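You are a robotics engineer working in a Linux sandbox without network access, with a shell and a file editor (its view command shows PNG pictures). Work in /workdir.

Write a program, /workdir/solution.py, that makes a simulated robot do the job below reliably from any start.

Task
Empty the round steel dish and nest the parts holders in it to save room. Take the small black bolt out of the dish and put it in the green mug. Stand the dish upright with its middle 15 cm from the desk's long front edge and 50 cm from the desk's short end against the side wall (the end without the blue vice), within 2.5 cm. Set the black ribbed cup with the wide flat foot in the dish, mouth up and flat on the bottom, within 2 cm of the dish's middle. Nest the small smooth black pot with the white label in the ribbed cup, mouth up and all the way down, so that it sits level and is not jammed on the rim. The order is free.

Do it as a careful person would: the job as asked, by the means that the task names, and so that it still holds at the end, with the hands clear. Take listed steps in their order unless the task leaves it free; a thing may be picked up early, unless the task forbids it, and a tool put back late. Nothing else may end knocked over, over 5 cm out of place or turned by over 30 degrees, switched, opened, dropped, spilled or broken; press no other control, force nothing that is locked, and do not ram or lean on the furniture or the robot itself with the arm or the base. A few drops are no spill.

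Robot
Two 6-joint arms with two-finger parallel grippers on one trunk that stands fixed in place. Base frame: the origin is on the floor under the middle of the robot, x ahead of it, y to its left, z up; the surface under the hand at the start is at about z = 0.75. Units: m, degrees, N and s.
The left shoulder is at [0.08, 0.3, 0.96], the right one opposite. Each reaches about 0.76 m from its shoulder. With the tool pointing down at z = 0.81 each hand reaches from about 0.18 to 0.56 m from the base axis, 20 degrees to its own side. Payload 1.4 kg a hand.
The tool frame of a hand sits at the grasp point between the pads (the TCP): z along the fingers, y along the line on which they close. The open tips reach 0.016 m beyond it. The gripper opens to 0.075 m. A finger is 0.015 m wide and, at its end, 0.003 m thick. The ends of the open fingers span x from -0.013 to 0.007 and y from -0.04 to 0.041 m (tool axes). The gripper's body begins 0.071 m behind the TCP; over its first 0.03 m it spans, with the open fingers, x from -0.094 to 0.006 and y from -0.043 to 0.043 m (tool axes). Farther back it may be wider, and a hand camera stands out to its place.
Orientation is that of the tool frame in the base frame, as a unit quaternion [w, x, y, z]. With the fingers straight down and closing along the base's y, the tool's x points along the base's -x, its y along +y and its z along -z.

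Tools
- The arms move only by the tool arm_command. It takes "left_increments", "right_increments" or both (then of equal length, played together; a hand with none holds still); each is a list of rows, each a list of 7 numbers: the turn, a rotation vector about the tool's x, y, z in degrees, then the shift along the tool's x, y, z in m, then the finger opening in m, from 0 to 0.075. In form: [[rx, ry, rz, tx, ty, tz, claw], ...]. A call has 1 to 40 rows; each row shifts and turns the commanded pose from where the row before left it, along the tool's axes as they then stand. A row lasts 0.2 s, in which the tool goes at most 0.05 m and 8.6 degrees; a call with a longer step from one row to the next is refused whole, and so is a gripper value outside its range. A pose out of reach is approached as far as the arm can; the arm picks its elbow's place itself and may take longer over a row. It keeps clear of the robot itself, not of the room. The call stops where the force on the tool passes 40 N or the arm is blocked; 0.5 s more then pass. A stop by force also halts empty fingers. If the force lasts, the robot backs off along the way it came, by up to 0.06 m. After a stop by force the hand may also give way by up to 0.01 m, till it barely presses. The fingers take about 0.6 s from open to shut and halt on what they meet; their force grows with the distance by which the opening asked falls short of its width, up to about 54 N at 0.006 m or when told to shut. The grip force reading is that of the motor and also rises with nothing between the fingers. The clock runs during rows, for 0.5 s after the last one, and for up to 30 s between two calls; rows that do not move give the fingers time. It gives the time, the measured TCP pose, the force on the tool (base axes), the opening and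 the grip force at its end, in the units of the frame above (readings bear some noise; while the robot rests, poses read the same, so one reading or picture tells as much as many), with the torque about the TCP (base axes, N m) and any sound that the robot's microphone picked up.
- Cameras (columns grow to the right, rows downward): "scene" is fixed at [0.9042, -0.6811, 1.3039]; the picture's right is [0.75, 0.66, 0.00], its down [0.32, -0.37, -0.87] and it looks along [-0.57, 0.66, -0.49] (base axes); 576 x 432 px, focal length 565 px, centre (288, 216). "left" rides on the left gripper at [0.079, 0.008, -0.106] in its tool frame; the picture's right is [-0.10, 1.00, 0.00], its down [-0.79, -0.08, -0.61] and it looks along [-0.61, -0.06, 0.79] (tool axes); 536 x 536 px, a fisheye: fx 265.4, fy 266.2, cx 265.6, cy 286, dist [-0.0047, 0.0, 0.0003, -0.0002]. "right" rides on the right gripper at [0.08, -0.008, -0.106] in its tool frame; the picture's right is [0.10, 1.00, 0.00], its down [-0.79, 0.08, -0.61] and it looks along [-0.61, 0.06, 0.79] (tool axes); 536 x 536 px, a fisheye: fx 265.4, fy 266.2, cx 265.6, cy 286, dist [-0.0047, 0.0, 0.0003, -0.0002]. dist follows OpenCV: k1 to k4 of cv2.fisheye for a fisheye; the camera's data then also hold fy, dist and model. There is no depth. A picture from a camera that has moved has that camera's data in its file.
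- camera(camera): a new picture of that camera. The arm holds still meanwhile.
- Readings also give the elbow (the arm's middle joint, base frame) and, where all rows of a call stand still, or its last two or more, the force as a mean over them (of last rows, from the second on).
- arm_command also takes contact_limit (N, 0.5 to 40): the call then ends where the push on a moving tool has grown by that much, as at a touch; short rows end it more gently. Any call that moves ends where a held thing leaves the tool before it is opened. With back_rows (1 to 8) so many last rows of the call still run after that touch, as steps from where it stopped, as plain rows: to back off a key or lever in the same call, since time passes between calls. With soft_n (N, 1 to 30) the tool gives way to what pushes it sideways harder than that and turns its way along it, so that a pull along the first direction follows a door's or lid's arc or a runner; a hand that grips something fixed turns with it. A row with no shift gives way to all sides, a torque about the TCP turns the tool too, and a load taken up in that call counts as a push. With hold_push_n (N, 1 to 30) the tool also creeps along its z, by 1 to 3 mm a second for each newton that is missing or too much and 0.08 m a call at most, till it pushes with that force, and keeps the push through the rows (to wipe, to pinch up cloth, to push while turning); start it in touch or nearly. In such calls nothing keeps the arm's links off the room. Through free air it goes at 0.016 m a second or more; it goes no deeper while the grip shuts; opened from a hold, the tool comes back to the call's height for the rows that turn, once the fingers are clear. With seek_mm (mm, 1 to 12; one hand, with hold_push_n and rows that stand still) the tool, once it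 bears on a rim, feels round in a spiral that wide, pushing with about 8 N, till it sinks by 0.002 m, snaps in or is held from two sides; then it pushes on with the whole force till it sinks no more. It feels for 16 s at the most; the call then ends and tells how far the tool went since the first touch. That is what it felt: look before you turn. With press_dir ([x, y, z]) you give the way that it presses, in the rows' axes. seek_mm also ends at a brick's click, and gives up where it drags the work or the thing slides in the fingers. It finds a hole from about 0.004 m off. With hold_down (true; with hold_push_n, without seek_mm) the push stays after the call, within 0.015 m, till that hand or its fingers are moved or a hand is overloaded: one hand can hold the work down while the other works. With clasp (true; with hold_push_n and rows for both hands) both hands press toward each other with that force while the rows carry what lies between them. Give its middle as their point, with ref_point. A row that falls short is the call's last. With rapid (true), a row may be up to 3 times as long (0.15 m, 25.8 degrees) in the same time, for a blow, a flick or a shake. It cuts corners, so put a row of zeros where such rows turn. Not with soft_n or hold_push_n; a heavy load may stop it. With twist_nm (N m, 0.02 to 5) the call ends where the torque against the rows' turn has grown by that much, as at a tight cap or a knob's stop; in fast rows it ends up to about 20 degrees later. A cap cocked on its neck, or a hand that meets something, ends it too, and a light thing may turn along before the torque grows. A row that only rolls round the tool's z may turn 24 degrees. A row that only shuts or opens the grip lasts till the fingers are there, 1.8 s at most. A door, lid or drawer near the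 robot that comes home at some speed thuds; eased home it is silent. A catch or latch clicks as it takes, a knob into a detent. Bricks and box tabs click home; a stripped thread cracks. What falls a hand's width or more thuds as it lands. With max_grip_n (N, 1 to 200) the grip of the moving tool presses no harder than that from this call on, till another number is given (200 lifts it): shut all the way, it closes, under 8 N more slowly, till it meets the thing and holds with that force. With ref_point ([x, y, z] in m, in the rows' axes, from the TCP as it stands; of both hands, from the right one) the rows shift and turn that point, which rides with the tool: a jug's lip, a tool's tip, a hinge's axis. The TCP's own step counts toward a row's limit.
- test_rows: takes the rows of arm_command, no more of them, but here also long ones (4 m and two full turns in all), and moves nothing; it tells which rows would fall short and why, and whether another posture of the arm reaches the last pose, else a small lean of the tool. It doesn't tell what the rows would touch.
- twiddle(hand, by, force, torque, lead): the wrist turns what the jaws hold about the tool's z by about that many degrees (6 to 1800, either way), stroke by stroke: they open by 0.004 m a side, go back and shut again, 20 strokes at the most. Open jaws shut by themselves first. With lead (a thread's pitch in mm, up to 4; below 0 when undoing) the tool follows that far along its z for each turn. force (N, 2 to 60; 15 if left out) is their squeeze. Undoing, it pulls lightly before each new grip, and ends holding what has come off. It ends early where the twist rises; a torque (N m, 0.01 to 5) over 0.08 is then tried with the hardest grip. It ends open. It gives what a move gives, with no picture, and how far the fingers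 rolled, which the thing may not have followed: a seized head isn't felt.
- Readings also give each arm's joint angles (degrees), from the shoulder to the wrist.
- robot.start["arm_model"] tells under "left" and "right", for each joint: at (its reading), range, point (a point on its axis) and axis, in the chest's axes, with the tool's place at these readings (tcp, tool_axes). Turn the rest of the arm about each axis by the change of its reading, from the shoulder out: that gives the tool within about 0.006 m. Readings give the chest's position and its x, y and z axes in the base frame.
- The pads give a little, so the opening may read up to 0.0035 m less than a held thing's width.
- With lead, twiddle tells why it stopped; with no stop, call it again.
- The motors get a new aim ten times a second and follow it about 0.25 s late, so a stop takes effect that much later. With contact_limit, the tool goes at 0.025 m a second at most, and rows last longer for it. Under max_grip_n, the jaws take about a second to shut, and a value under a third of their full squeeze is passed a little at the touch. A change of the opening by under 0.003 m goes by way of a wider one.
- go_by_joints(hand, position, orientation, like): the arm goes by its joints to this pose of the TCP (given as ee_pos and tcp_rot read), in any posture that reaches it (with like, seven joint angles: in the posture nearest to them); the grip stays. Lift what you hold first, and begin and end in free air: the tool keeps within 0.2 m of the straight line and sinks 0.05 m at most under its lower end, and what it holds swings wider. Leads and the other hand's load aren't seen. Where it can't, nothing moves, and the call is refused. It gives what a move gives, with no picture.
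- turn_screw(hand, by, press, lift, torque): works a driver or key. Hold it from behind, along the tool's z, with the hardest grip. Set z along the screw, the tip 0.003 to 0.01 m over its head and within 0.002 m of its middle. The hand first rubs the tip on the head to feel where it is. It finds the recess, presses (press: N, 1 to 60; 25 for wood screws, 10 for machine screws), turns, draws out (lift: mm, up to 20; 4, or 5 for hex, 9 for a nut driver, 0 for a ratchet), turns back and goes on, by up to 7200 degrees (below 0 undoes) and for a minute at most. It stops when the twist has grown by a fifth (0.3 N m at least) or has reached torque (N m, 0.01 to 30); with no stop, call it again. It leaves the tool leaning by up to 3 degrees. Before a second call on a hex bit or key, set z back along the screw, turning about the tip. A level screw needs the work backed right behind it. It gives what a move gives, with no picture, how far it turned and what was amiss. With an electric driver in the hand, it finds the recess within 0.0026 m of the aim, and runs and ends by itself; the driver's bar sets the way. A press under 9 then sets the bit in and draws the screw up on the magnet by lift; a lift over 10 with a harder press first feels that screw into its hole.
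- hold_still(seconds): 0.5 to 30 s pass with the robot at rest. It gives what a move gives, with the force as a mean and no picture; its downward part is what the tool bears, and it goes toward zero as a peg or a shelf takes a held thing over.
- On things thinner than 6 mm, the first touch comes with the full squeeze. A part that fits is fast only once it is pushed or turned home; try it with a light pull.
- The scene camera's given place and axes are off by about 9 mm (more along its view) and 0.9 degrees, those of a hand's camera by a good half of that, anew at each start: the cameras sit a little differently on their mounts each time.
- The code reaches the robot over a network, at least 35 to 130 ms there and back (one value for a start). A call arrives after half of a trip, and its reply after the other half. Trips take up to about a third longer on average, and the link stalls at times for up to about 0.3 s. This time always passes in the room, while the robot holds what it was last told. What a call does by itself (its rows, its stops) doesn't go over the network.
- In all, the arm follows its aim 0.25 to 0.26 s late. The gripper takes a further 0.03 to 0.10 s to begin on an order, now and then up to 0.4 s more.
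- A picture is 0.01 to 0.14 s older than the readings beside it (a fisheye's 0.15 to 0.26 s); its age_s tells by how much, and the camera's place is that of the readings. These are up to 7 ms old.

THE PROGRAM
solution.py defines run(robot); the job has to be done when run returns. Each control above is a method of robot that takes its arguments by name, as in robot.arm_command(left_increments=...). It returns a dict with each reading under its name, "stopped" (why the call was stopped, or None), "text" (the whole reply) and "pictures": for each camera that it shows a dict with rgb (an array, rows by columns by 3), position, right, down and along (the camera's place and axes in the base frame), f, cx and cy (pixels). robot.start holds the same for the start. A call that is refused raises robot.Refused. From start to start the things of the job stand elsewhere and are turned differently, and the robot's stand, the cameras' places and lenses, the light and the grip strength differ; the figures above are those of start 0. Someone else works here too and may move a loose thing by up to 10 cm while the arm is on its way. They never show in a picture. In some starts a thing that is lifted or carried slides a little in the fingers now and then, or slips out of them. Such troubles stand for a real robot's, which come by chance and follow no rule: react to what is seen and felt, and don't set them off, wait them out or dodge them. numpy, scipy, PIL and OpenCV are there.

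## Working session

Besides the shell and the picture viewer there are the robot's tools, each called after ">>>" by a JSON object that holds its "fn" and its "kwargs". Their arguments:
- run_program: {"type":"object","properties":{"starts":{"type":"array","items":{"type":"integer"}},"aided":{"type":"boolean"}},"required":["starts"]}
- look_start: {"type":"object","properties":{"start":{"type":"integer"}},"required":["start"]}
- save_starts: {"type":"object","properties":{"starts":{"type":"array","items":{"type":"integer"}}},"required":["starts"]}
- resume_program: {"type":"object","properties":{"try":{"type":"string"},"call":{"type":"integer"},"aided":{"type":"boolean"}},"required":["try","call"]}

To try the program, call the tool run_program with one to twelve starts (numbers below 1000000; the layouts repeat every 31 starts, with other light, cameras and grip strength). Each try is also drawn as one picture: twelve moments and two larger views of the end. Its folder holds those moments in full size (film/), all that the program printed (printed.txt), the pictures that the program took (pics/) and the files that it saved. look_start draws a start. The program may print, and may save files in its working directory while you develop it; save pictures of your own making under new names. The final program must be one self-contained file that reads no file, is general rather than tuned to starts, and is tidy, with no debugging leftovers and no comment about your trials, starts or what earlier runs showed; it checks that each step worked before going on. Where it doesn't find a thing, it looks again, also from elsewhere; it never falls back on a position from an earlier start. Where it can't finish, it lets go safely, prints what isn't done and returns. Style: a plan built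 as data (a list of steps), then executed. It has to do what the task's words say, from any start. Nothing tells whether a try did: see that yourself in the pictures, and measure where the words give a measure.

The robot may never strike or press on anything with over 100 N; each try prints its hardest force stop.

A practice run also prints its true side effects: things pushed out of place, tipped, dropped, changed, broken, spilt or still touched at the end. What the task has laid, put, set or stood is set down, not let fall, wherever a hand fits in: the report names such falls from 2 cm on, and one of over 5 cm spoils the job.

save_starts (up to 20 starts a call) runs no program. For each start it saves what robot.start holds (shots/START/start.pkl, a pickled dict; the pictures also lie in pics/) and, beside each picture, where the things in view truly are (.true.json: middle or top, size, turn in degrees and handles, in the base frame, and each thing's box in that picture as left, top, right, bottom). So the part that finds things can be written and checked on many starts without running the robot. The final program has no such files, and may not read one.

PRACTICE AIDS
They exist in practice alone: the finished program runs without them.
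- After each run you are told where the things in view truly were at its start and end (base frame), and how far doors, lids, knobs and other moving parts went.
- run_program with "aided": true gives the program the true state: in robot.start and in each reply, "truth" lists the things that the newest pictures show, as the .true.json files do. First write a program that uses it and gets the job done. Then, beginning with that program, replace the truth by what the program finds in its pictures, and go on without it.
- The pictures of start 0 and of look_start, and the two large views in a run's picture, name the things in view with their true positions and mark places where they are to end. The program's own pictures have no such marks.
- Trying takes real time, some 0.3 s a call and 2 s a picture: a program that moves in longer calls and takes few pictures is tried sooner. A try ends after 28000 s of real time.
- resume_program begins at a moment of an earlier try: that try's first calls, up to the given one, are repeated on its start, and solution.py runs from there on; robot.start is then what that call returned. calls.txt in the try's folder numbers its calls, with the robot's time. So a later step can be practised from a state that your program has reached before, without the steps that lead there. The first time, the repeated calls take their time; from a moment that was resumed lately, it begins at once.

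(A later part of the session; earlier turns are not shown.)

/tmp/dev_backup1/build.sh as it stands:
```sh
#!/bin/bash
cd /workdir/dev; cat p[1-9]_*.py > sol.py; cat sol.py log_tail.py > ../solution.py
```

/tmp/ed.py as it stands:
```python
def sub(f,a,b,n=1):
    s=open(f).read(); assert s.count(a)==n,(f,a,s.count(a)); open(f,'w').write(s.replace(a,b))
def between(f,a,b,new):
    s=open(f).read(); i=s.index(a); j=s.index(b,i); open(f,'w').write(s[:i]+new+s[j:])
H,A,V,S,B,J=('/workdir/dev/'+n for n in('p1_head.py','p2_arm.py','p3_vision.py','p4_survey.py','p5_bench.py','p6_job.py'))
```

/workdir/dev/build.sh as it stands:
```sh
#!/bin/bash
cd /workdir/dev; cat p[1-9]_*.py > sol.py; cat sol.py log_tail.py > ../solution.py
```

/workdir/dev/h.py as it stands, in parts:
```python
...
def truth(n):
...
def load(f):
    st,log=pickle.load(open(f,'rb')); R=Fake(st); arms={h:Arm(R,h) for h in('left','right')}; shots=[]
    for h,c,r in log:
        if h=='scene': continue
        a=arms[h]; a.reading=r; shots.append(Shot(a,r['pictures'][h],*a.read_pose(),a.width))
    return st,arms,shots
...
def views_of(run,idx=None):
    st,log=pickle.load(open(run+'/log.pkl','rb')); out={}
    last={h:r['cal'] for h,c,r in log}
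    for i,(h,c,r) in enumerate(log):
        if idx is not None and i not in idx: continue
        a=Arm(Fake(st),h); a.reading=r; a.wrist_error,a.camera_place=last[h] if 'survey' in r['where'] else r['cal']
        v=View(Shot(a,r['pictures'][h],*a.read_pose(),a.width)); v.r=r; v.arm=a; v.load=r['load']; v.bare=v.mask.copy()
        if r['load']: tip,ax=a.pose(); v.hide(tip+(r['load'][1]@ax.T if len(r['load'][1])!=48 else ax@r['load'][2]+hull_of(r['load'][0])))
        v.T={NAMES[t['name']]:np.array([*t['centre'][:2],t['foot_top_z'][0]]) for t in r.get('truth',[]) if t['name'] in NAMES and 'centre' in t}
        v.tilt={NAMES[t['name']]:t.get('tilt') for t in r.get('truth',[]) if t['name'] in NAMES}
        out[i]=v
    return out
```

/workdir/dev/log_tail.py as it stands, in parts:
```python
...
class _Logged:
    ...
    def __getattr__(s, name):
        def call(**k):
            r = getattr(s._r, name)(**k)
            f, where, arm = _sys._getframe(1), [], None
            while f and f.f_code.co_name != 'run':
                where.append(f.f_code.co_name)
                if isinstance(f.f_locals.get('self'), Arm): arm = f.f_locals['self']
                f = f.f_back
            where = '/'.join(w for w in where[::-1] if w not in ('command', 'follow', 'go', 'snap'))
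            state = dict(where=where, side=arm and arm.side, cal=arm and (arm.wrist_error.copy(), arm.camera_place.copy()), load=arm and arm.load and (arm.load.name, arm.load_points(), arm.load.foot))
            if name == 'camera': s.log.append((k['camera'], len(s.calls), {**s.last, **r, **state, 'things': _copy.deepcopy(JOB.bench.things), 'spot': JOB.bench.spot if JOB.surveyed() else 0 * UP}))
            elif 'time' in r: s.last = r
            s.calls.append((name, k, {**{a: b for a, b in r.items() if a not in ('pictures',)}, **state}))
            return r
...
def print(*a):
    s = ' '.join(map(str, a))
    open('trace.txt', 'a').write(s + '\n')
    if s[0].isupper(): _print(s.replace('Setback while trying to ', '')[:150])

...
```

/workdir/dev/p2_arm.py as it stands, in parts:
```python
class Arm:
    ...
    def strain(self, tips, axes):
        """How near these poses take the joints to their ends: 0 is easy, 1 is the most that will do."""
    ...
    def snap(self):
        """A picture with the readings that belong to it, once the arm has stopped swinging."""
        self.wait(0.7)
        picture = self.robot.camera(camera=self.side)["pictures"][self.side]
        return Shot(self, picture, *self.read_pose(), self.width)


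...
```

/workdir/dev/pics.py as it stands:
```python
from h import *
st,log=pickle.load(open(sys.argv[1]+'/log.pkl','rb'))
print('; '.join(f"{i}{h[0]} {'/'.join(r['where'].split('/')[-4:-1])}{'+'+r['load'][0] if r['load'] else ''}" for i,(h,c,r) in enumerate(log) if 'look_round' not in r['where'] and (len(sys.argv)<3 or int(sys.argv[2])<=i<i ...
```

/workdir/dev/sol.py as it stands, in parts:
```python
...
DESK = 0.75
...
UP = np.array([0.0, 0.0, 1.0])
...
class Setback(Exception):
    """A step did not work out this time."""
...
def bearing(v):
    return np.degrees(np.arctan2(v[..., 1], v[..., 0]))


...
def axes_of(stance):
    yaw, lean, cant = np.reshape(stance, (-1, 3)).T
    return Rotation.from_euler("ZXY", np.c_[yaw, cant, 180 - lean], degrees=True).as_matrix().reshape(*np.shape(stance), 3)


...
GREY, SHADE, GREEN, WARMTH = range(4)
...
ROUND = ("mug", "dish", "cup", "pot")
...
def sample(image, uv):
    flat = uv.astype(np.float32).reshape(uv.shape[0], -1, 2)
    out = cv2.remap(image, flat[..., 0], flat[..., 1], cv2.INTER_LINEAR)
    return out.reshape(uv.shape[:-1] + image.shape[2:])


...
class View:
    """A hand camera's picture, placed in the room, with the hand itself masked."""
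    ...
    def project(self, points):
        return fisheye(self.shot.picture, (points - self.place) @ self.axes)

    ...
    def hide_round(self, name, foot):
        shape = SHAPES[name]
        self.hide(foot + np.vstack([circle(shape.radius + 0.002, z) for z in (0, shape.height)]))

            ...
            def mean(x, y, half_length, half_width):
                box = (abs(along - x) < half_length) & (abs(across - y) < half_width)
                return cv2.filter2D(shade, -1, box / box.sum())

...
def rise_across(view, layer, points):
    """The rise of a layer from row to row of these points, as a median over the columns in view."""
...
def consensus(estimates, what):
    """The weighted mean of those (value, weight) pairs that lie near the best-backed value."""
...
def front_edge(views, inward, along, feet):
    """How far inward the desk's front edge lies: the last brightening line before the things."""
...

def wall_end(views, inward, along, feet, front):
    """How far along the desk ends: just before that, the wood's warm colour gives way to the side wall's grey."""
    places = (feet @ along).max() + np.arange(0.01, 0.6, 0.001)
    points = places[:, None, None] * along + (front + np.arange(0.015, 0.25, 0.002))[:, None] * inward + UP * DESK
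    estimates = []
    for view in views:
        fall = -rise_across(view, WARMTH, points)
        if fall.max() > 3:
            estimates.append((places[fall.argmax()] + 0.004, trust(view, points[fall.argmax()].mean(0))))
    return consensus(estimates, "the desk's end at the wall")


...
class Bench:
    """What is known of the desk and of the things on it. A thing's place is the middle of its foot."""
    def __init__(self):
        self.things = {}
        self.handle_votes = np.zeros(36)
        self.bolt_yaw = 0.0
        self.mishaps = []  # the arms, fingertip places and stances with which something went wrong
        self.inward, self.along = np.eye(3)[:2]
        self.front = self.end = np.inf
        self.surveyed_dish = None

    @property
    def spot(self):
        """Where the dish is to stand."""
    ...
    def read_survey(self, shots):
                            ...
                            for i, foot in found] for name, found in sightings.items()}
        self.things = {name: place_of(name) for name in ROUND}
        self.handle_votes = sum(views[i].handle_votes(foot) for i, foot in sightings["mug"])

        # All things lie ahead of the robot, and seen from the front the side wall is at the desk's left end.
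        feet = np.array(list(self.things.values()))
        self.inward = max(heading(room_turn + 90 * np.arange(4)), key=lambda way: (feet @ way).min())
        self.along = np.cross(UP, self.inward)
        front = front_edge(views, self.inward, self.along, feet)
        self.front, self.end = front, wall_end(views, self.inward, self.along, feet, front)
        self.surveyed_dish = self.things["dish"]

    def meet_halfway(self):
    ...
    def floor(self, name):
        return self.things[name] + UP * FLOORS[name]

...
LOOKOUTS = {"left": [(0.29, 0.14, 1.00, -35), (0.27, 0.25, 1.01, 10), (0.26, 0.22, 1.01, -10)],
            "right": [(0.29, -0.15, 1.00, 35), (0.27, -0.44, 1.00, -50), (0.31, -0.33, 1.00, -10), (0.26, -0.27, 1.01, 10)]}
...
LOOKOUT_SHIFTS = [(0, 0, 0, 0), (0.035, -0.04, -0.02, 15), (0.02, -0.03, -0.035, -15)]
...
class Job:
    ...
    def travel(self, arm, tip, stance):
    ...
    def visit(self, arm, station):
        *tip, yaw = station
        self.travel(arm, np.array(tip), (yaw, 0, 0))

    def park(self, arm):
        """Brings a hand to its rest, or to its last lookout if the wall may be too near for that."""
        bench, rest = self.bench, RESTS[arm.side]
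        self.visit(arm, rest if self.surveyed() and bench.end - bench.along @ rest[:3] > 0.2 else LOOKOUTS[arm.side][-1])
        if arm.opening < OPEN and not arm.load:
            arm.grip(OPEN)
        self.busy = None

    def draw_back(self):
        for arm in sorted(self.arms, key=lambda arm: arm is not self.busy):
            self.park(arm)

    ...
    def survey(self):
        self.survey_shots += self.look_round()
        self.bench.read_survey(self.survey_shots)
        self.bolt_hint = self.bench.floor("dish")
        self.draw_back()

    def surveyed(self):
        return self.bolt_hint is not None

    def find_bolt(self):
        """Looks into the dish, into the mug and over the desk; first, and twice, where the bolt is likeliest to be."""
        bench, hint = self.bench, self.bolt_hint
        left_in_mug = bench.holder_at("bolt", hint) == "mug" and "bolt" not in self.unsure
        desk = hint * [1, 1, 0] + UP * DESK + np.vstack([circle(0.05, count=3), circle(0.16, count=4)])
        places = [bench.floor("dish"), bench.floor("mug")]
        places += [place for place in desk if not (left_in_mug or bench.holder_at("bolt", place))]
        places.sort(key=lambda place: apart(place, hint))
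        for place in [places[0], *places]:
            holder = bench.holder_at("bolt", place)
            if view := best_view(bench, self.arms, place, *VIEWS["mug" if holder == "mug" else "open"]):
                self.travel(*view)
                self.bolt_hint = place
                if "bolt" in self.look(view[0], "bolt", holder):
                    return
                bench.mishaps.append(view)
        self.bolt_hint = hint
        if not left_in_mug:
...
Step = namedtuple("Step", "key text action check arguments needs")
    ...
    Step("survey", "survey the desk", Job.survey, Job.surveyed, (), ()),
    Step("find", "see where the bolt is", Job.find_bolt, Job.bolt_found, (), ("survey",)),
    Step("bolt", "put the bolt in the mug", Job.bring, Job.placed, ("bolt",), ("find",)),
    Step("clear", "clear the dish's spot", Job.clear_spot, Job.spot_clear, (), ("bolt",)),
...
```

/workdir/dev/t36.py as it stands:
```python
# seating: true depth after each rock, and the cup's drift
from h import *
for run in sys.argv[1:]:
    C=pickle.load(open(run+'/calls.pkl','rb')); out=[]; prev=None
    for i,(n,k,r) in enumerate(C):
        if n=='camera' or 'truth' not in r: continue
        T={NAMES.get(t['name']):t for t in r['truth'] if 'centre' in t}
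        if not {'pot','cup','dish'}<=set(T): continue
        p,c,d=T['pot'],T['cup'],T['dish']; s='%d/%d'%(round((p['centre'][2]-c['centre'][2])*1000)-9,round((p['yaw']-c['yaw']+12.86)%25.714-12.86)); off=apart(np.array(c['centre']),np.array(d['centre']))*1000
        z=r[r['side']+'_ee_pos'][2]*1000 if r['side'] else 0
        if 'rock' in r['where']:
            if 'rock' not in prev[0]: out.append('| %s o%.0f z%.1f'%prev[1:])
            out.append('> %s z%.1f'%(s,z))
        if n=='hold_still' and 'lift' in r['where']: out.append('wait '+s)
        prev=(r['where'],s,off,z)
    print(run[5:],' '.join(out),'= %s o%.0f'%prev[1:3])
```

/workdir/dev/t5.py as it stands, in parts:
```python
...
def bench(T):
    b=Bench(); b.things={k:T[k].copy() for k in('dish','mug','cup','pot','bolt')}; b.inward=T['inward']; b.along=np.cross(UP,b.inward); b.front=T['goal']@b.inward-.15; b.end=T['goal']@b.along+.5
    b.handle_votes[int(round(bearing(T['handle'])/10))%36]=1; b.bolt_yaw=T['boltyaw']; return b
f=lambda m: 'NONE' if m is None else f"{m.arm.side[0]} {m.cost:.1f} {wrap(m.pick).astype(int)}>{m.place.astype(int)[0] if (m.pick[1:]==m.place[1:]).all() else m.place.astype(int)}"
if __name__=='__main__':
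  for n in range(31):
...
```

```bash
cd /workdir && cat > dev/t41.py <<'E'
from h import *
S={**pickle.load(open('dev/surv0.pkl','rb')),**pickle.load(open('dev/surv1.pkl','rb'))}
def survey_views(run):
    s=S[run]; st,arms,shots=load(run+'/log.pkl'); _,log=pickle.load(open(run+'/log.pkl','rb'))
    for h,a in arms.items(): a.wrist_error,a.camera_place=s['cal'][h]
    return [View(x) for x,(h,c,r) in zip(shots,log) if 'survey' in r['where']]
if __name__=='__main__':
  for run in sorted(S):
    s=S[run]; T=truth(s['n']); along,inward,front=s['along'],s['inward'],s['front']; feet=np.array(list(s['things'].values()))
    true=(T['goal']-T['dish']+s['things']['dish'])@along+0.5; tf=(T['goal']-T['dish']+s['things']['dish'])@inward-0.15
    places=(feet@along).max()+np.arange(0.01,0.6,0.001)
    points=places[:,None,None]*along+(front+np.arange(0.015,0.25,0.002))[:,None]*inward+UP*DESK
    o=[]
    for i,v in enumerate(survey_views(run)):
        fall=-rise_across(v,WARMTH,points); k=fall.argmax()
        free=(sample(v.mask,v.project(points))>0.99).mean(1)
        if fall.max()>2: o.append('%d:%+.0f(f%.1f v%.0f d%.0f)'%(i,(places[k]+.004-true)*1000,fall.max(),free[k]*100,np.linalg.norm(points[k].mean(0)-v.place)*100))
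    print(run[5:].replace('start',''),'fr%+.0f gap%.0f'%((front-tf)*1000,(true-(feet@along).max())*100),' '.join(o))
E
python3 dev/t41.py
```

```text
017_12 fr-1 gap28 1:+8(f7.8 v42 d60) 2:+3(f7.4 v100 d61) 6:+8(f2.9 v100 d102)
017_13 fr-1 gap21 1:-2(f7.9 v75 d60) 2:-3(f7.5 v100 d61) 6:-1(f2.8 v100 d101)
017_14 fr-1 gap21 1:+0(f7.1 v75 d60) 2:-3(f6.8 v100 d61) 6:+11(f2.6 v100 d102)
017_3 fr+3 gap25 1:+8(f6.9 v51 d66) 2:+1(f6.5 v100 d66) 6:-7(f2.3 v100 d107)
017_4 fr+0 gap20 3:-9(f4.5 v58 d69) 5:-5(f4.5 v95 d75) 9:-1(f7.6 v37 d64) 11:-13(f2.4 v32 d75)
017_5 fr-2 gap23 1:-2(f8.1 v36 d56) 2:-7(f7.3 v100 d57) 6:+10(f3.1 v100 d98)
018_15 fr-2 gap21 0:-1(f8.0 v71 d61) 2:-1(f9.0 v86 d61) 5:-12(f2.3 v35 d99) 6:+9(f3.4 v97 d100)
018_16 fr-1 gap22 1:-3(f7.3 v60 d61) 2:-5(f7.3 v100 d61) 6:+8(f2.9 v100 d103)
018_17 fr+0 gap27 1:-2(f8.5 v88 d60) 2:-10(f8.0 v100 d61) 6:+11(f2.7 v64 d105)
018_18 fr+1 gap27 1:-0(f7.7 v48 d63) 2:-3(f7.5 v100 d63) 6:+3(f2.9 v100 d103) 7:-1(f7.5 v88 d60) 9:-3(f8.6 v78 d59) 12:-5(f2.5 v33 d101)
018_19 fr-1 gap25 1:+3(f8.3 v64 d60) 2:-5(f7.9 v100 d60) 6:+8(f2.9 v100 d101)
018_21 fr-1 gap21 1:-1(f7.6 v63 d57) 2:-2(f7.2 v100 d58) 6:-0(f2.8 v100 d97)
018_22 fr+0 gap20 1:+4(f8.7 v69 d55) 2:+2(f8.3 v100 d56) 6:+8(f3.4 v100 d98)
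018_23 fr-3 gap24 1:+3(f7.7 v58 d58) 2:-1(f7.4 v100 d58) 6:+11(f2.8 v100 d97)
019_24 fr+3 gap25 0:-1(f6.4 v42 d65) 2:-0(f7.2 v100 d64) 6:+7(f2.6 v100 d104)
019_25 fr-2 gap20 1:+1(f6.8 v63 d60) 2:-2(f6.6 v100 d60) 6:+2(f2.7 v100 d102)
019_26 fr-1 gap23 1:+3(f7.3 v77 d59) 2:+1(f6.9 v100 d59) 6:+15(f2.6 v100 d102)
019_27 fr-3 gap27 1:-2(f6.3 v39 d66) 2:-4(f6.1 v100 d66) 6:+6(f2.5 v100 d108)
019_28 fr-4 gap28 1:-2(f7.9 v47 d61) 2:-5(f7.6 v100 d61) 6:-6(f2.5 v77 d100)
019_29 fr-1 gap25 1:+6(f6.4 v81 d62) 2:+3(f6.2 v100 d63) 6:+13(f2.4 v97 d106)
019_30 fr-1 gap28 0:-10(f3.7 v42 d61) 1:+2(f8.1 v44 d60) 2:-5(f7.9 v100 d61) 6:+10(f3.2 v100 d102)
019_31 fr-5 gap34 1:-1(f7.5 v64 d58) 2:-5(f7.1 v100 d59) 5:-309(f4.1 v47 d76) 6:+2(f2.6 v100 d101)
019_32 fr-3 gap32 1:+4(f7.4 v60 d60) 2:-4(f7.2 v100 d61) 6:+7(f2.3 v100 d102)
019_33 fr-3 gap34 1:+2(f7.8 v50 d61) 2:-3(f7.6 v100 d61) 6:+16(f2.7 v100 d103)
019_37 fr+0 gap29 1:+0(f9.9 v90 d55) 2:+1(f9.3 v100 d55) 6:+15(f3.2 v100 d97)
019_41 fr+1 gap30 5:-2(f5.8 v31 d73)
020_35 fr+1 gap21 5:-4(f5.7 v82 d76) 6:-182(f2.3 v31 d63)
020_37 fr-1 gap29 1:+1(f9.9 v91 d55) 2:+3(f9.3 v100 d55) 6:+16(f3.3 v100 d97)
020_38 fr-4 gap22 1:-1(f6.9 v51 d60) 2:-7(f6.7 v100 d60) 6:+5(f2.6 v100 d102)
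020_39 fr+2 gap25 1:+3(f7.6 v88 d58) 2:+6(f7.2 v100 d59) 6:+9(f2.9 v100 d101)
020_40 fr+0 gap26 1:+4(f9.5 v69 d59) 2:-1(f9.0 v100 d59) 6:+17(f2.8 v100 d103)
020_41 fr-1 gap30 11:-7(f5.1 v44 d77) 12:-280(f2.9 v57 d50)
020_42 fr-1 gap24 1:-1(f8.7 v78 d58) 2:-3(f8.4 v100 d59) 6:+1(f3.0 v99 d101)
020_51 fr-0 gap23 1:+2(f8.6 v32 d63) 2:-3(f8.0 v100 d63) 6:-3(f3.0 v100 d102)
021_43 fr+1 gap28 1:+1(f8.5 v52 d59) 2:-2(f8.2 v100 d60) 6:-1(f3.1 v100 d102)
021_44 fr-0 gap21 1:+3(f7.8 v61 d59) 2:-0(f7.6 v100 d60) 6:-1(f3.1 v100 d101)
021_45 fr-2 gap21 1:+1(f7.5 v48 d60) 2:-2(f7.3 v100 d61) 6:-2(f2.7 v100 d101)
021_46 fr+1 gap21 0:-2(f7.9 v97 d61) 1:+6(f9.1 v32 d60) 2:-1(f8.7 v100 d61) 6:+12(f3.3 v61 d100)
021_47 fr-2 gap22 1:-1(f6.6 v71 d61) 2:-3(f6.2 v100 d62) 6:+5(f2.7 v100 d103)
021_48 fr-0 gap26 1:+3(f7.6 v86 d61) 2:-4(f7.4 v100 d62) 6:+7(f2.9 v74 d105)
021_49 fr+2 gap27 1:-3(f9.4 v49 d63) 2:-6(f8.8 v100 d63) 6:+4(f3.3 v100 d104)
021_50 fr-0 gap25 1:+0(f7.6 v58 d60) 2:-5(f7.4 v100 d60) 6:+6(f2.4 v100 d102)
021_52 fr+2 gap21 1:-0(f7.3 v64 d57) 2:-1(f7.2 v100 d58) 6:+12(f2.5 v100 d97)
021_53 fr+1 gap20 0:-4(f2.1 v42 d56) 1:+9(f7.2 v83 d56) 2:+2(f6.9 v100 d57) 6:+4(f2.9 v100 d96)
021_54 fr-2 gap24 1:+6(f8.4 v57 d57) 2:-1(f8.2 v100 d57) 6:+4(f3.1 v100 d97)
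021_55 fr+0 gap25 0:-6(f6.2 v47 d65) 2:-4(f6.8 v100 d64) 6:+10(f2.6 v100 d104)
030_27 fr-2 gap27 1:-1(f6.5 v43 d66) 2:-3(f6.0 v100 d66) 6:+2(f2.5 v100 d108)
030_29 fr+0 gap25 1:+7(f6.4 v81 d62) 2:+5(f6.1 v100 d63) 6:+15(f2.4 v97 d106)
030_32 fr-2 gap32 1:+5(f7.4 v61 d60) 2:-3(f7.3 v100 d61) 6:+1(f2.4 v100 d101)
030_44 fr-0 gap20 1:+5(f7.8 v62 d60) 2:+0(f7.5 v100 d60) 6:-4(f3.1 v100 d101)
030_58 fr-0 gap27 1:+1(f6.9 v52 d66) 2:-2(f6.6 v100 d67) 6:+7(f2.7 v100 d108)
030_65 fr+4 gap26 1:+4(f7.6 v50 d66) 2:+5(f7.4 v100 d67) 6:-2(f2.8 v100 d107)
031_27 fr-2 gap26 1:-0(f6.5 v42 d66) 2:-4(f6.0 v100 d66) 6:+6(f2.5 v100 d108)
031_29 fr-0 gap25 1:+7(f6.3 v81 d62) 2:+5(f6.2 v100 d63) 6:+12(f2.4 v99 d106)
031_32 fr-2 gap32 1:+1(f7.5 v58 d60) 2:-2(f7.0 v100 d61) 6:+0(f2.4 v100 d101)
031_35 fr+0 gap20 5:+2(f5.7 v81 d76) 6:-182(f4.5 v32 d63)
031_60 fr-0 gap25 1:+0(f7.4 v81 d61) 2:-2(f7.0 v100 d62) 6:+14(f2.4 v99 d106)
031_65 fr+2 gap25 1:+3(f7.6 v47 d65) 2:+4(f7.3 v100 d67) 6:+4(f2.9 v100 d108)
```

```bash
cd /workdir && python3 - <<'E'
exec(open('/tmp/ed.py').read())
between(S,'def wall_end(','    places = (feet @ along).max()','''def wall_ends(views, inward, along, feet, front):
    """Each picture's word on how far along the desk ends: just before that, the wood gives way to the side wall's grey."""
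''')
sub(S,'''    return consensus(estimates, "the desk's end at the wall")
''','''    return estimates
''')
sub(B,'''        self.surveyed_dish = None

    @property
    def spot(self):''','''        self.ends = []  # where the pictures show the desk's end, and how much each counts
        self.surveyed_dish = None

    @property
    def spot(self):''')
sub(B,'''        front = front_edge(views, self.inward, self.along, feet)
        self.front, self.end = front, wall_end(views, self.inward, self.along, feet, front)
        self.surveyed_dish = self.things["dish"]
''','''        self.front = front_edge(views, self.inward, self.along, feet)
        self.surveyed_dish = self.things["dish"]
        self.read_end(views, 2)

    def read_end(self, views, backers):
        """Notes where the desk ends if, with these pictures, so many that are taken from near enough agree on it."""
        for view, name in product(views, ROUND):
            view.hide_round(name, self.things[name])
        self.ends += wall_ends(views, self.inward, self.along, np.array(list(self.things.values())), self.front)
        if self.ends:
            end = consensus(self.ends, "the desk's end")
            if sum(abs(place - end) < 0.012 and weight > 0.7 ** -4 for place, weight in self.ends) >= backers:
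                self.end = end

    def likely_end(self):
        """A point on the desk's front strip, well past the last thing."""
        return (self.front + 0.13) * self.inward + max(foot @ self.along + 0.25 for foot in self.things.values()) * self.along
''')
sub(J,'''        self.visit(arm, rest if self.surveyed() and bench.end - bench.along @ rest[:3] > 0.2 else LOOKOUTS[arm.side][-1])
''','''        self.visit(arm, rest if self.end_found() and bench.end - bench.along @ rest[:3] > 0.2 else LOOKOUTS[arm.side][-1])
''')
sub(J,'''        self.bolt_hint = self.bench.floor("dish")
        self.draw_back()

    def surveyed(self):
        return self.bolt_hint is not None
''','''        self.bolt_hint = self.bench.floor("dish")
        self.draw_back()

    def surveyed(self):
        return self.bolt_hint is not None

    def find_end(self):
        """Turns the hands so that the desk's end shows beside their fingers; from one try to the next, a little otherwise."""
        shift, views = LOOKOUT_SHIFTS[self.rounds % len(LOOKOUT_SHIFTS)], []
        for arm, aside in product(self.arms, (-62, 62)):
            tip = np.add(LOOKOUTS[arm.side][0], shift)[:3]
            stance = np.array([bearing(self.bench.likely_end() - tip) + aside + shift[3], 0, 0])
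            if arm.strain(tip, axes_of(stance)) < 0.5:
                self.travel(arm, tip, stance)
                views.append(View(arm.snap()))
        self.bench.read_end(views, 0)
        if not self.end_found():
            raise Setback("the desk's end at the wall was not seen")
        self.draw_back()

    def end_found(self):
        return np.isfinite(self.bench.end)
''')
sub(J,'''    Step("find", "see where the bolt is", Job.find_bolt, Job.bolt_found, (), ("survey",)),
''','''    Step("end", "see where the desk ends", Job.find_end, Job.end_found, (), ("survey",)),
    Step("find", "see where the bolt is", Job.find_bolt, Job.bolt_found, (), ("end",)),
''')
E
sed -i "s/JOB.bench.spot if JOB.surveyed() else/JOB.bench.spot if JOB.end_found() else/" dev/log_tail.py
bash dev/build.sh; cat > dev/t42.py <<'E'
from t41 import *
for run in sorted(S):
    s=S[run]; T=truth(s['n']); b=Bench(); b.things,b.along,b.inward,b.front=s['things'],s['along'],s['inward'],s['front']
    true=(T['goal']-T['dish']+s['things']['dish'])@b.along+0.5
    V=survey_views(run); b.read_end(V,2)
    bad=[e for e,w in b.ends if abs(e-true)>.02]
    if bad or not np.isfinite(b.end) or abs(b.end-true)>.005:
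        o=[]
        for arm,aside in product({v.shot.arm.side:v.shot.arm for v in V}.values(),(-62,62)):
            tip=np.array(LOOKOUTS[arm.side][0][:3]); stn=np.array([bearing(b.likely_end()-tip)+aside,0,0]); o.append('%s%.0f:%.1f'%(arm.side[0],stn[0],arm.strain(tip,axes_of(stn))))
        print(run[5:],'%.0f'%((b.end-true)*1000),[(round((e-true)*1000),round(w**-.25,2)) for e,w in np.array(b.ends).tolist()],*o)
E
python3 dev/t42.py
```

```text
017_start12 6 [(8, 0.6), (3, 0.61)] l2:0.9 l126:3.0 r12:0.9 r136:0.7
018_start17 -6 [(-2, 0.6), (-10, 0.61)] l11:0.8 l135:3.5 r17:0.9 r141:0.7
019_start41 inf [(-2, 0.73)] l-81:0.8 l43:0.8 r-43:0.8 r81:0.8
020_start35 inf [(-4, 0.76)] l-62:0.9 l62:0.7 r-31:0.8 r93:0.8
020_start41 inf [(-7, 0.77)] l-81:0.8 l43:0.8 r-43:0.8 r81:0.8
021_start53 6 [(9, 0.56), (2, 0.57)] l9:0.8 l133:3.4 r16:0.9 r140:0.7
021_start55 -5 [(-6, 0.65), (-4, 0.64)] l-2:0.9 l122:2.8 r9:0.8 r133:0.7
030_start29 6 [(7, 0.62), (5, 0.63)] l11:0.8 l135:3.5 r17:0.9 r141:0.7
031_start29 6 [(7, 0.62), (5, 0.63)] l11:0.8 l135:3.5 r17:0.9 r141:0.7
031_start35 inf [(2, 0.76)] l-62:0.9 l62:0.7 r-31:0.8 r93:0.8
```

```bash
cd /workdir && python3 - <<'E'
exec(open('/tmp/ed.py').read())
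sub(J,"if arm.strain(tip, axes_of(stance)) < 0.5:","if arm.strain(tip, axes_of(stance)) < 1:")
E
bash dev/build.sh; awk 'length>125' dev/sol.py
```

```text
        return (self.front + 0.13) * self.inward + max(foot @ self.along + 0.25 for foot in self.things.values()) * self.along
        """Turns the hands so that the desk's end shows beside their fingers; from one try to the next, a little otherwise."""
```

>>> {"fn": "run_program", "kwargs": {"starts": [35,41,4,10,66], "aided": true}}

```text
start 35: the program ran to its end; ended at 415 s after 314 calls; force stops 0; side effects: none; picture: runs/032_start35/film.png
truly, at the start (base frame, m): short five-millimetre bolt middle [0.261, -0.39, 0.767], turned -135.0 degrees; mug middle [0.038, -0.511, 0.797], turned 95.0 degrees; steel parts dish middle [0.269, -0.382, 0.771], turned -135.0 degrees; ribbed end cap middle [0.651, -0.089, 0.762], turned 102.0 degrees; small black pot middle [0.535, -0.028, 0.767], turned 178.0 degrees; controller power button middle [0.416, -0.472, 0.768], slid to -0.0 (shut 0.0, open 0.002); medium eight-millimetre bolt middle [0.587, -0.273, 0.755], turned -125.0 degrees; vented controller lid middle [0.415, -0.517, 0.784], turned -106.0 degrees; black controller box middle [0.422, -0.52, 0.766], turned -114.0 degrees; long six-millimetre bolt middle [0.607, -0.448, 0.754], turned 65.0 degrees; black controller box cord middle [0.668, -0.417, 0.764]; short six-millimetre bolt middle [0.63, -0.486, 0.754], turned 15.0 degrees; six-millimetre nut middle [0.668, -0.477, 0.752], turned -118.0 degrees; controller plug middle [0.826, -0.402, 0.88], turned -135.0 degrees
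truly, at the end (base frame, m): mug middle [0.038, -0.511, 0.797], turned 95.0 degrees; steel parts dish middle [0.408, -0.257, 0.771], turned -101.0 degrees; ribbed end cap middle [0.42, -0.256, 0.776], turned 95.0 degrees; small black pot middle [0.42, -0.256, 0.785], turned 146.0 degrees; vented controller lid middle [0.415, -0.517, 0.784], turned -106.0 degrees; black controller box middle [0.422, -0.52, 0.766], turned -114.0 degrees; medium eight-millimetre bolt middle [0.587, -0.273, 0.755], turned -125.0 degrees; long six-millimetre bolt middle [0.607, -0.448, 0.754], turned 65.0 degrees; short six-millimetre bolt middle [0.63, -0.486, 0.754], turned 15.0 degrees
truly, parts that move: controller power button slides from 0 (shut) to 2 (open) mm: -0 at the start, -0 to -0 on the way, -0 at the end
survey the desk: the cup was not seen
All done.

start 41: the program ran to its end; ended at 325 s after 283 calls; force stops 0; side effects: none; picture: runs/032_start41/film.png
truly, at the start (base frame, m): short five-millimetre bolt middle [0.261, -0.46, 0.767], turned -135.0 degrees; mug middle [0.099, -0.53, 0.797], turned -49.0 degrees; steel parts dish middle [0.269, -0.453, 0.771], turned -135.0 degrees; ribbed end cap middle [0.584, -0.223, 0.762], turned 114.0 degrees; small black pot middle [0.486, -0.135, 0.767], turned -71.0 degrees; vented controller lid middle [0.415, -0.588, 0.784], turned -106.0 degrees; black controller box middle [0.422, -0.59, 0.766], turned -114.0 degrees; medium eight-millimetre bolt middle [0.587, -0.343, 0.755], turned -125.0 degrees
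truly, at the end (base frame, m): mug middle [0.099, -0.531, 0.797], turned -50.0 degrees; steel parts dish middle [0.401, -0.341, 0.771], turned -106.0 degrees; ribbed end cap middle [0.4, -0.341, 0.776], turned 79.0 degrees; small black pot middle [0.4, -0.341, 0.785], turned -101.0 degrees; vented controller lid middle [0.415, -0.588, 0.784], turned -106.0 degrees; black controller box middle [0.422, -0.59, 0.766], turned -114.0 degrees; medium eight-millimetre bolt middle [0.587, -0.343, 0.755], turned -125.0 degrees; long six-millimetre bolt middle [0.607, -0.518, 0.754], turned 65.0 degrees
truly, parts that move: controller power button slides from 0 (shut) to 2 (open) mm: -0 at the start, -0 to -0 on the way, -0 at the end
set the ribbed cup in the dish: the cup is not where it was
All done.

start 4: the program ran to its end; ended at 498 s after 409 calls; force stops 0; side effects: none; picture: runs/032_start4/film.png
truly, at the start (base frame, m): short five-millimetre bolt middle [0.261, -0.39, 0.767], turned -135.0 degrees; mug middle [0.038, -0.511, 0.797], turned 95.0 degrees; steel parts dish middle [0.269, -0.382, 0.771], turned -135.0 degrees; ribbed end cap middle [0.651, -0.089, 0.762], turned 102.0 degrees; small black pot middle [0.535, -0.028, 0.767], turned 178.0 degrees; controller power button middle [0.416, -0.472, 0.768], slid to -0.0 (shut 0.0, open 0.002); medium eight-millimetre bolt middle [0.587, -0.273, 0.755], turned -125.0 degrees; vented controller lid middle [0.415, -0.517, 0.784], turned -106.0 degrees; black controller box middle [0.422, -0.52, 0.766], turned -114.0 degrees; long six-millimetre bolt middle [0.607, -0.448, 0.754], turned 65.0 degrees; black controller box cord middle [0.668, -0.417, 0.764]; short six-millimetre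 bolt middle [0.63, -0.486, 0.754], turned 15.0 degrees; controller plug middle [0.826, -0.402, 0.88], turned -135.0 degrees
truly, at the end (base frame, m): mug middle [0.038, -0.511, 0.797], turned 96.0 degrees; steel parts dish middle [0.404, -0.26, 0.771], turned -99.0 degrees; ribbed end cap middle [0.402, -0.26, 0.776], turned 94.0 degrees; small black pot middle [0.402, -0.26, 0.785], turned 145.0 degrees; vented controller lid middle [0.415, -0.517, 0.784], turned -106.0 degrees; black controller box middle [0.422, -0.52, 0.766], turned -114.0 degrees; medium eight-millimetre bolt middle [0.587, -0.273, 0.755], turned -125.0 degrees; long six-millimetre bolt middle [0.607, -0.448, 0.754], turned 65.0 degrees; short six-millimetre bolt middle [0.63, -0.486, 0.754], turned 15.0 degrees
truly, parts that move: controller power button slides from 0 (shut) to 2 (open) mm: -0 at the start, -0 to -0 on the way, -0 at the end
put the bolt in the mug: the fingers did not get hold of the bolt
put the bolt in the mug: the fingers did not get hold of the bolt
All done.

start 10: the program ran to its end; ended at 311 s after 256 calls; force stops 0; side effects: none; picture: runs/032_start10/film.png
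truly, at the start (base frame, m): short five-millimetre bolt middle [0.261, -0.46, 0.767], turned -135.0 degrees; mug middle [0.099, -0.53, 0.797], turned -49.0 degrees; steel parts dish middle [0.269, -0.453, 0.771], turned -135.0 degrees; ribbed end cap middle [0.584, -0.223, 0.762], turned 114.0 degrees; small black pot middle [0.486, -0.135, 0.767], turned -71.0 degrees; vented controller lid middle [0.415, -0.588, 0.784], turned -106.0 degrees; black controller box middle [0.422, -0.59, 0.766], turned -114.0 degrees; medium eight-millimetre bolt middle [0.587, -0.343, 0.755], turned -125.0 degrees
truly, at the end (base frame, m): mug middle [0.1, -0.529, 0.797], turned -50.0 degrees; steel parts dish middle [0.413, -0.334, 0.771], turned -107.0 degrees; ribbed end cap middle [0.414, -0.332, 0.776], turned 104.0 degrees; small black pot middle [0.414, -0.332, 0.785], turned -102.0 degrees; vented controller lid middle [0.415, -0.588, 0.784], turned -106.0 degrees; black controller box middle [0.422, -0.59, 0.766], turned -114.0 degrees; medium eight-millimetre bolt middle [0.587, -0.343, 0.755], turned -125.0 degrees; long six-millimetre bolt middle [0.607, -0.518, 0.754], turned 65.0 degrees
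truly, parts that move: controller power button slides from 0 (shut) to 2 (open) mm: -0 at the start, -0 to -0 on the way, -0 at the end
All done.

start 66: the program ran to its end; ended at 532 s after 467 calls; force stops 0; side effects: none; picture: runs/032_start66/film.png
truly, at the start (base frame, m): short five-millimetre bolt middle [0.261, -0.39, 0.767], turned -135.0 degrees; mug middle [0.038, -0.511, 0.797], turned 95.0 degrees; steel parts dish middle [0.269, -0.382, 0.771], turned -135.0 degrees; ribbed end cap middle [0.651, -0.089, 0.762], turned 102.0 degrees; small black pot middle [0.535, -0.028, 0.767], turned 178.0 degrees; vented controller lid middle [0.415, -0.517, 0.784], turned -106.0 degrees; black controller box middle [0.422, -0.52, 0.766], turned -114.0 degrees; medium eight-millimetre bolt middle [0.587, -0.273, 0.755], turned -125.0 degrees; long six-millimetre bolt middle [0.607, -0.448, 0.754], turned 65.0 degrees
truly, at the end (base frame, m): mug middle [0.038, -0.511, 0.797], turned 95.0 degrees; steel parts dish middle [0.41, -0.255, 0.771], turned -100.0 degrees; ribbed end cap middle [0.407, -0.258, 0.776], turned 83.0 degrees; small black pot middle [0.407, -0.258, 0.785], turned 160.0 degrees; vented controller lid middle [0.415, -0.517, 0.784], turned -106.0 degrees; black controller box middle [0.422, -0.52, 0.766], turned -114.0 degrees; medium eight-millimetre bolt middle [0.587, -0.273, 0.755], turned -125.0 degrees; long six-millimetre bolt middle [0.607, -0.448, 0.754], turned 65.0 degrees; short six-millimetre bolt middle [0.63, -0.486, 0.754], turned 15.0 degrees
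truly, parts that move: controller power button slides from 0 (shut) to 2 (open) mm: -0 at the start, -0 to -0 on the way, -0 at the end
survey the desk: the cup was not seen
All done.
```

```bash
cd /workdir && python3 dev/ev.py runs/032_start*; python3 dev/t36.py runs/032_start*; python3 - <<'E'
import sys; sys.path.insert(0,'dev')
from h import *
for run in sorted(glob.glob('runs/032_start*')):
    n=int(run.split('start')[1]); T=truth(n); V=views_of(run); o=[]
    last=list(V.values())[-1].r; things=[v.r['things'] for v in V.values() if 'find_end' in v.r['where']]
    for i,v in V.items():
        if 'find_end' in v.r['where']:
            th=v.r['things']; inward=T['inward']; along=np.cross(UP,inward); true=(T['goal']-T['dish']+th['dish'])@along+.5
            for k in ROUND: v.hide_round(k,th[k])
            e=wall_ends([v],inward,along,np.array(list(th.values())),true*0+(T['goal']@inward-.15))
            o.append('%d%s %s'%(i,v.arm.side[0],[(round((p-true)*1000),round(float(w)**-.25,2)) for p,w in e]))
    print(run[5:],*o)
E
python3 dev/pics.py runs/032_start66; python3 dev/pics.py runs/032_start4 0 30
```

```text
032_start10 dish [8, 6] spot [2, 4] cup 2 pot 0 z4 t0 bolt 19 z760 | 
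032_start35 dish [0, 7] spot [-1, 2] cup 12 pot 0 z4 t0 bolt 23 z760 | 
032_start4 dish [-1, 2] spot [-2, -4] cup 2 pot 0 z4 t0 bolt 2 z760 | 
032_start41 dish [4, -7] spot [-1, -4] cup 1 pot 0 z4 t0 bolt 21 z760 | 22:cup [-86, -14, 0] t0
032_start66 dish [0, 10] spot [-2, 1] cup 4 pot 0 z4 t0 bolt 16 z760 | 
032_start10 | 0/0 o1 z808.6 > 0/0 z808.9 = 0/0 o2
032_start35 | 5/-10 o7 z809.0 > 5/-10 z809.0 | 5/-10 o7 z808.7 > 5/-9 z808.5 wait 10/-7 | 3/6 o14 z806.2 > 1/0 z803.8 = 0/0 o12
032_start4 | 5/-11 o2 z807.6 > 5/-11 z808.3 | 5/-11 o0 z808.3 > 5/-11 z807.7 wait 14/-10 | 0/1 o1 z802.1 > 1/1 z802.0 = 0/0 o2
032_start41 | 3/-6 o1 z812.9 > 1/0 z811.0 = 0/0 o1
032_start66 | 1/-2 o15 z804.1 > 1/0 z804.4 wait 6/0 | 0/0 o4 z805.0 > 1/0 z804.9 = 0/0 o4
032_start10 7l [(-3, 0.58)] 8l [(11, 0.58)] 9r [(5, 0.65)] 10r [(3, 0.61)]
032_start35 14l [(-2, 0.57)] 15l [(-2, 0.6)] 16r [(3, 0.66)] 17r [(-2, 0.66)]
032_start4 7l [(-3, 0.59)] 8r [(-6, 0.67)] 9r [(-5, 0.63)]
032_start41 7l [(-1, 0.59)] 8l [(-2, 0.58)] 9r [(5, 0.64)] 10r [(-16, 0.59)]
032_start66 14l [(-5, 0.56)] 15l [(-4, 0.59)] 16r [(10, 0.65)] 17r [(7, 0.66)]
14l attempt/attempt; 15l attempt/attempt; 16r attempt/attempt; 17r attempt/attempt; 18r attempt/attempt/find_bolt; 19r take/approach/sight; 20r take/approach/sight; 21r drop_in_mug/approach/sight+bolt; 22r drop_in_mug/approach/sight+bolt; 23r bring/play/drop_in_mug; 24r attempt/attempt/find_bolt; 25r take/approach/sight; 26r take/approach/sight; 27r play/set_down/confirm; 28r take/approach/sight; 29r take/approach/sight; 30r bring/play/take+cup; 31r aim_into/approach/sight+cup; 32r play/set_down/confirm; 33r take/approach/sight; 34r take/approach/sight; 35r bring/play/take+pot; 36r aim_into/approach/sight+pot; 37r aim_into/approach/sight+pot; 38r aim_into/approach/sight+pot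; 39r aim_into/approach/sight+pot; 40r bring/play/set_down+pot; 41r play/set_down/confirm; 42r take/approach/sight; 43r take/approach/sight; 44r bring/play/take+cup; 45r aim_into/approach/sight+cup; 46r play/set_down/confirm; 47r set_down/confirm/sight; 48r take/approach/sight; 49r take/approach/sight; 50r bring/play/take+pot; 51r aim_into/approach/sight+pot; 52r bring/play/set_down+pot; 53r play/set_down/confirm; 54l attempt/attempt/inspect; 55r attempt/attempt/inspect
7l attempt/attempt; 8r attempt/attempt; 9r attempt/attempt; 10r attempt/attempt/find_bolt; 11r take/approach/sight; 12r take/approach/sight; 20r take/approach/sight; 21r take/approach/sight; 29r take/approach/sight
```

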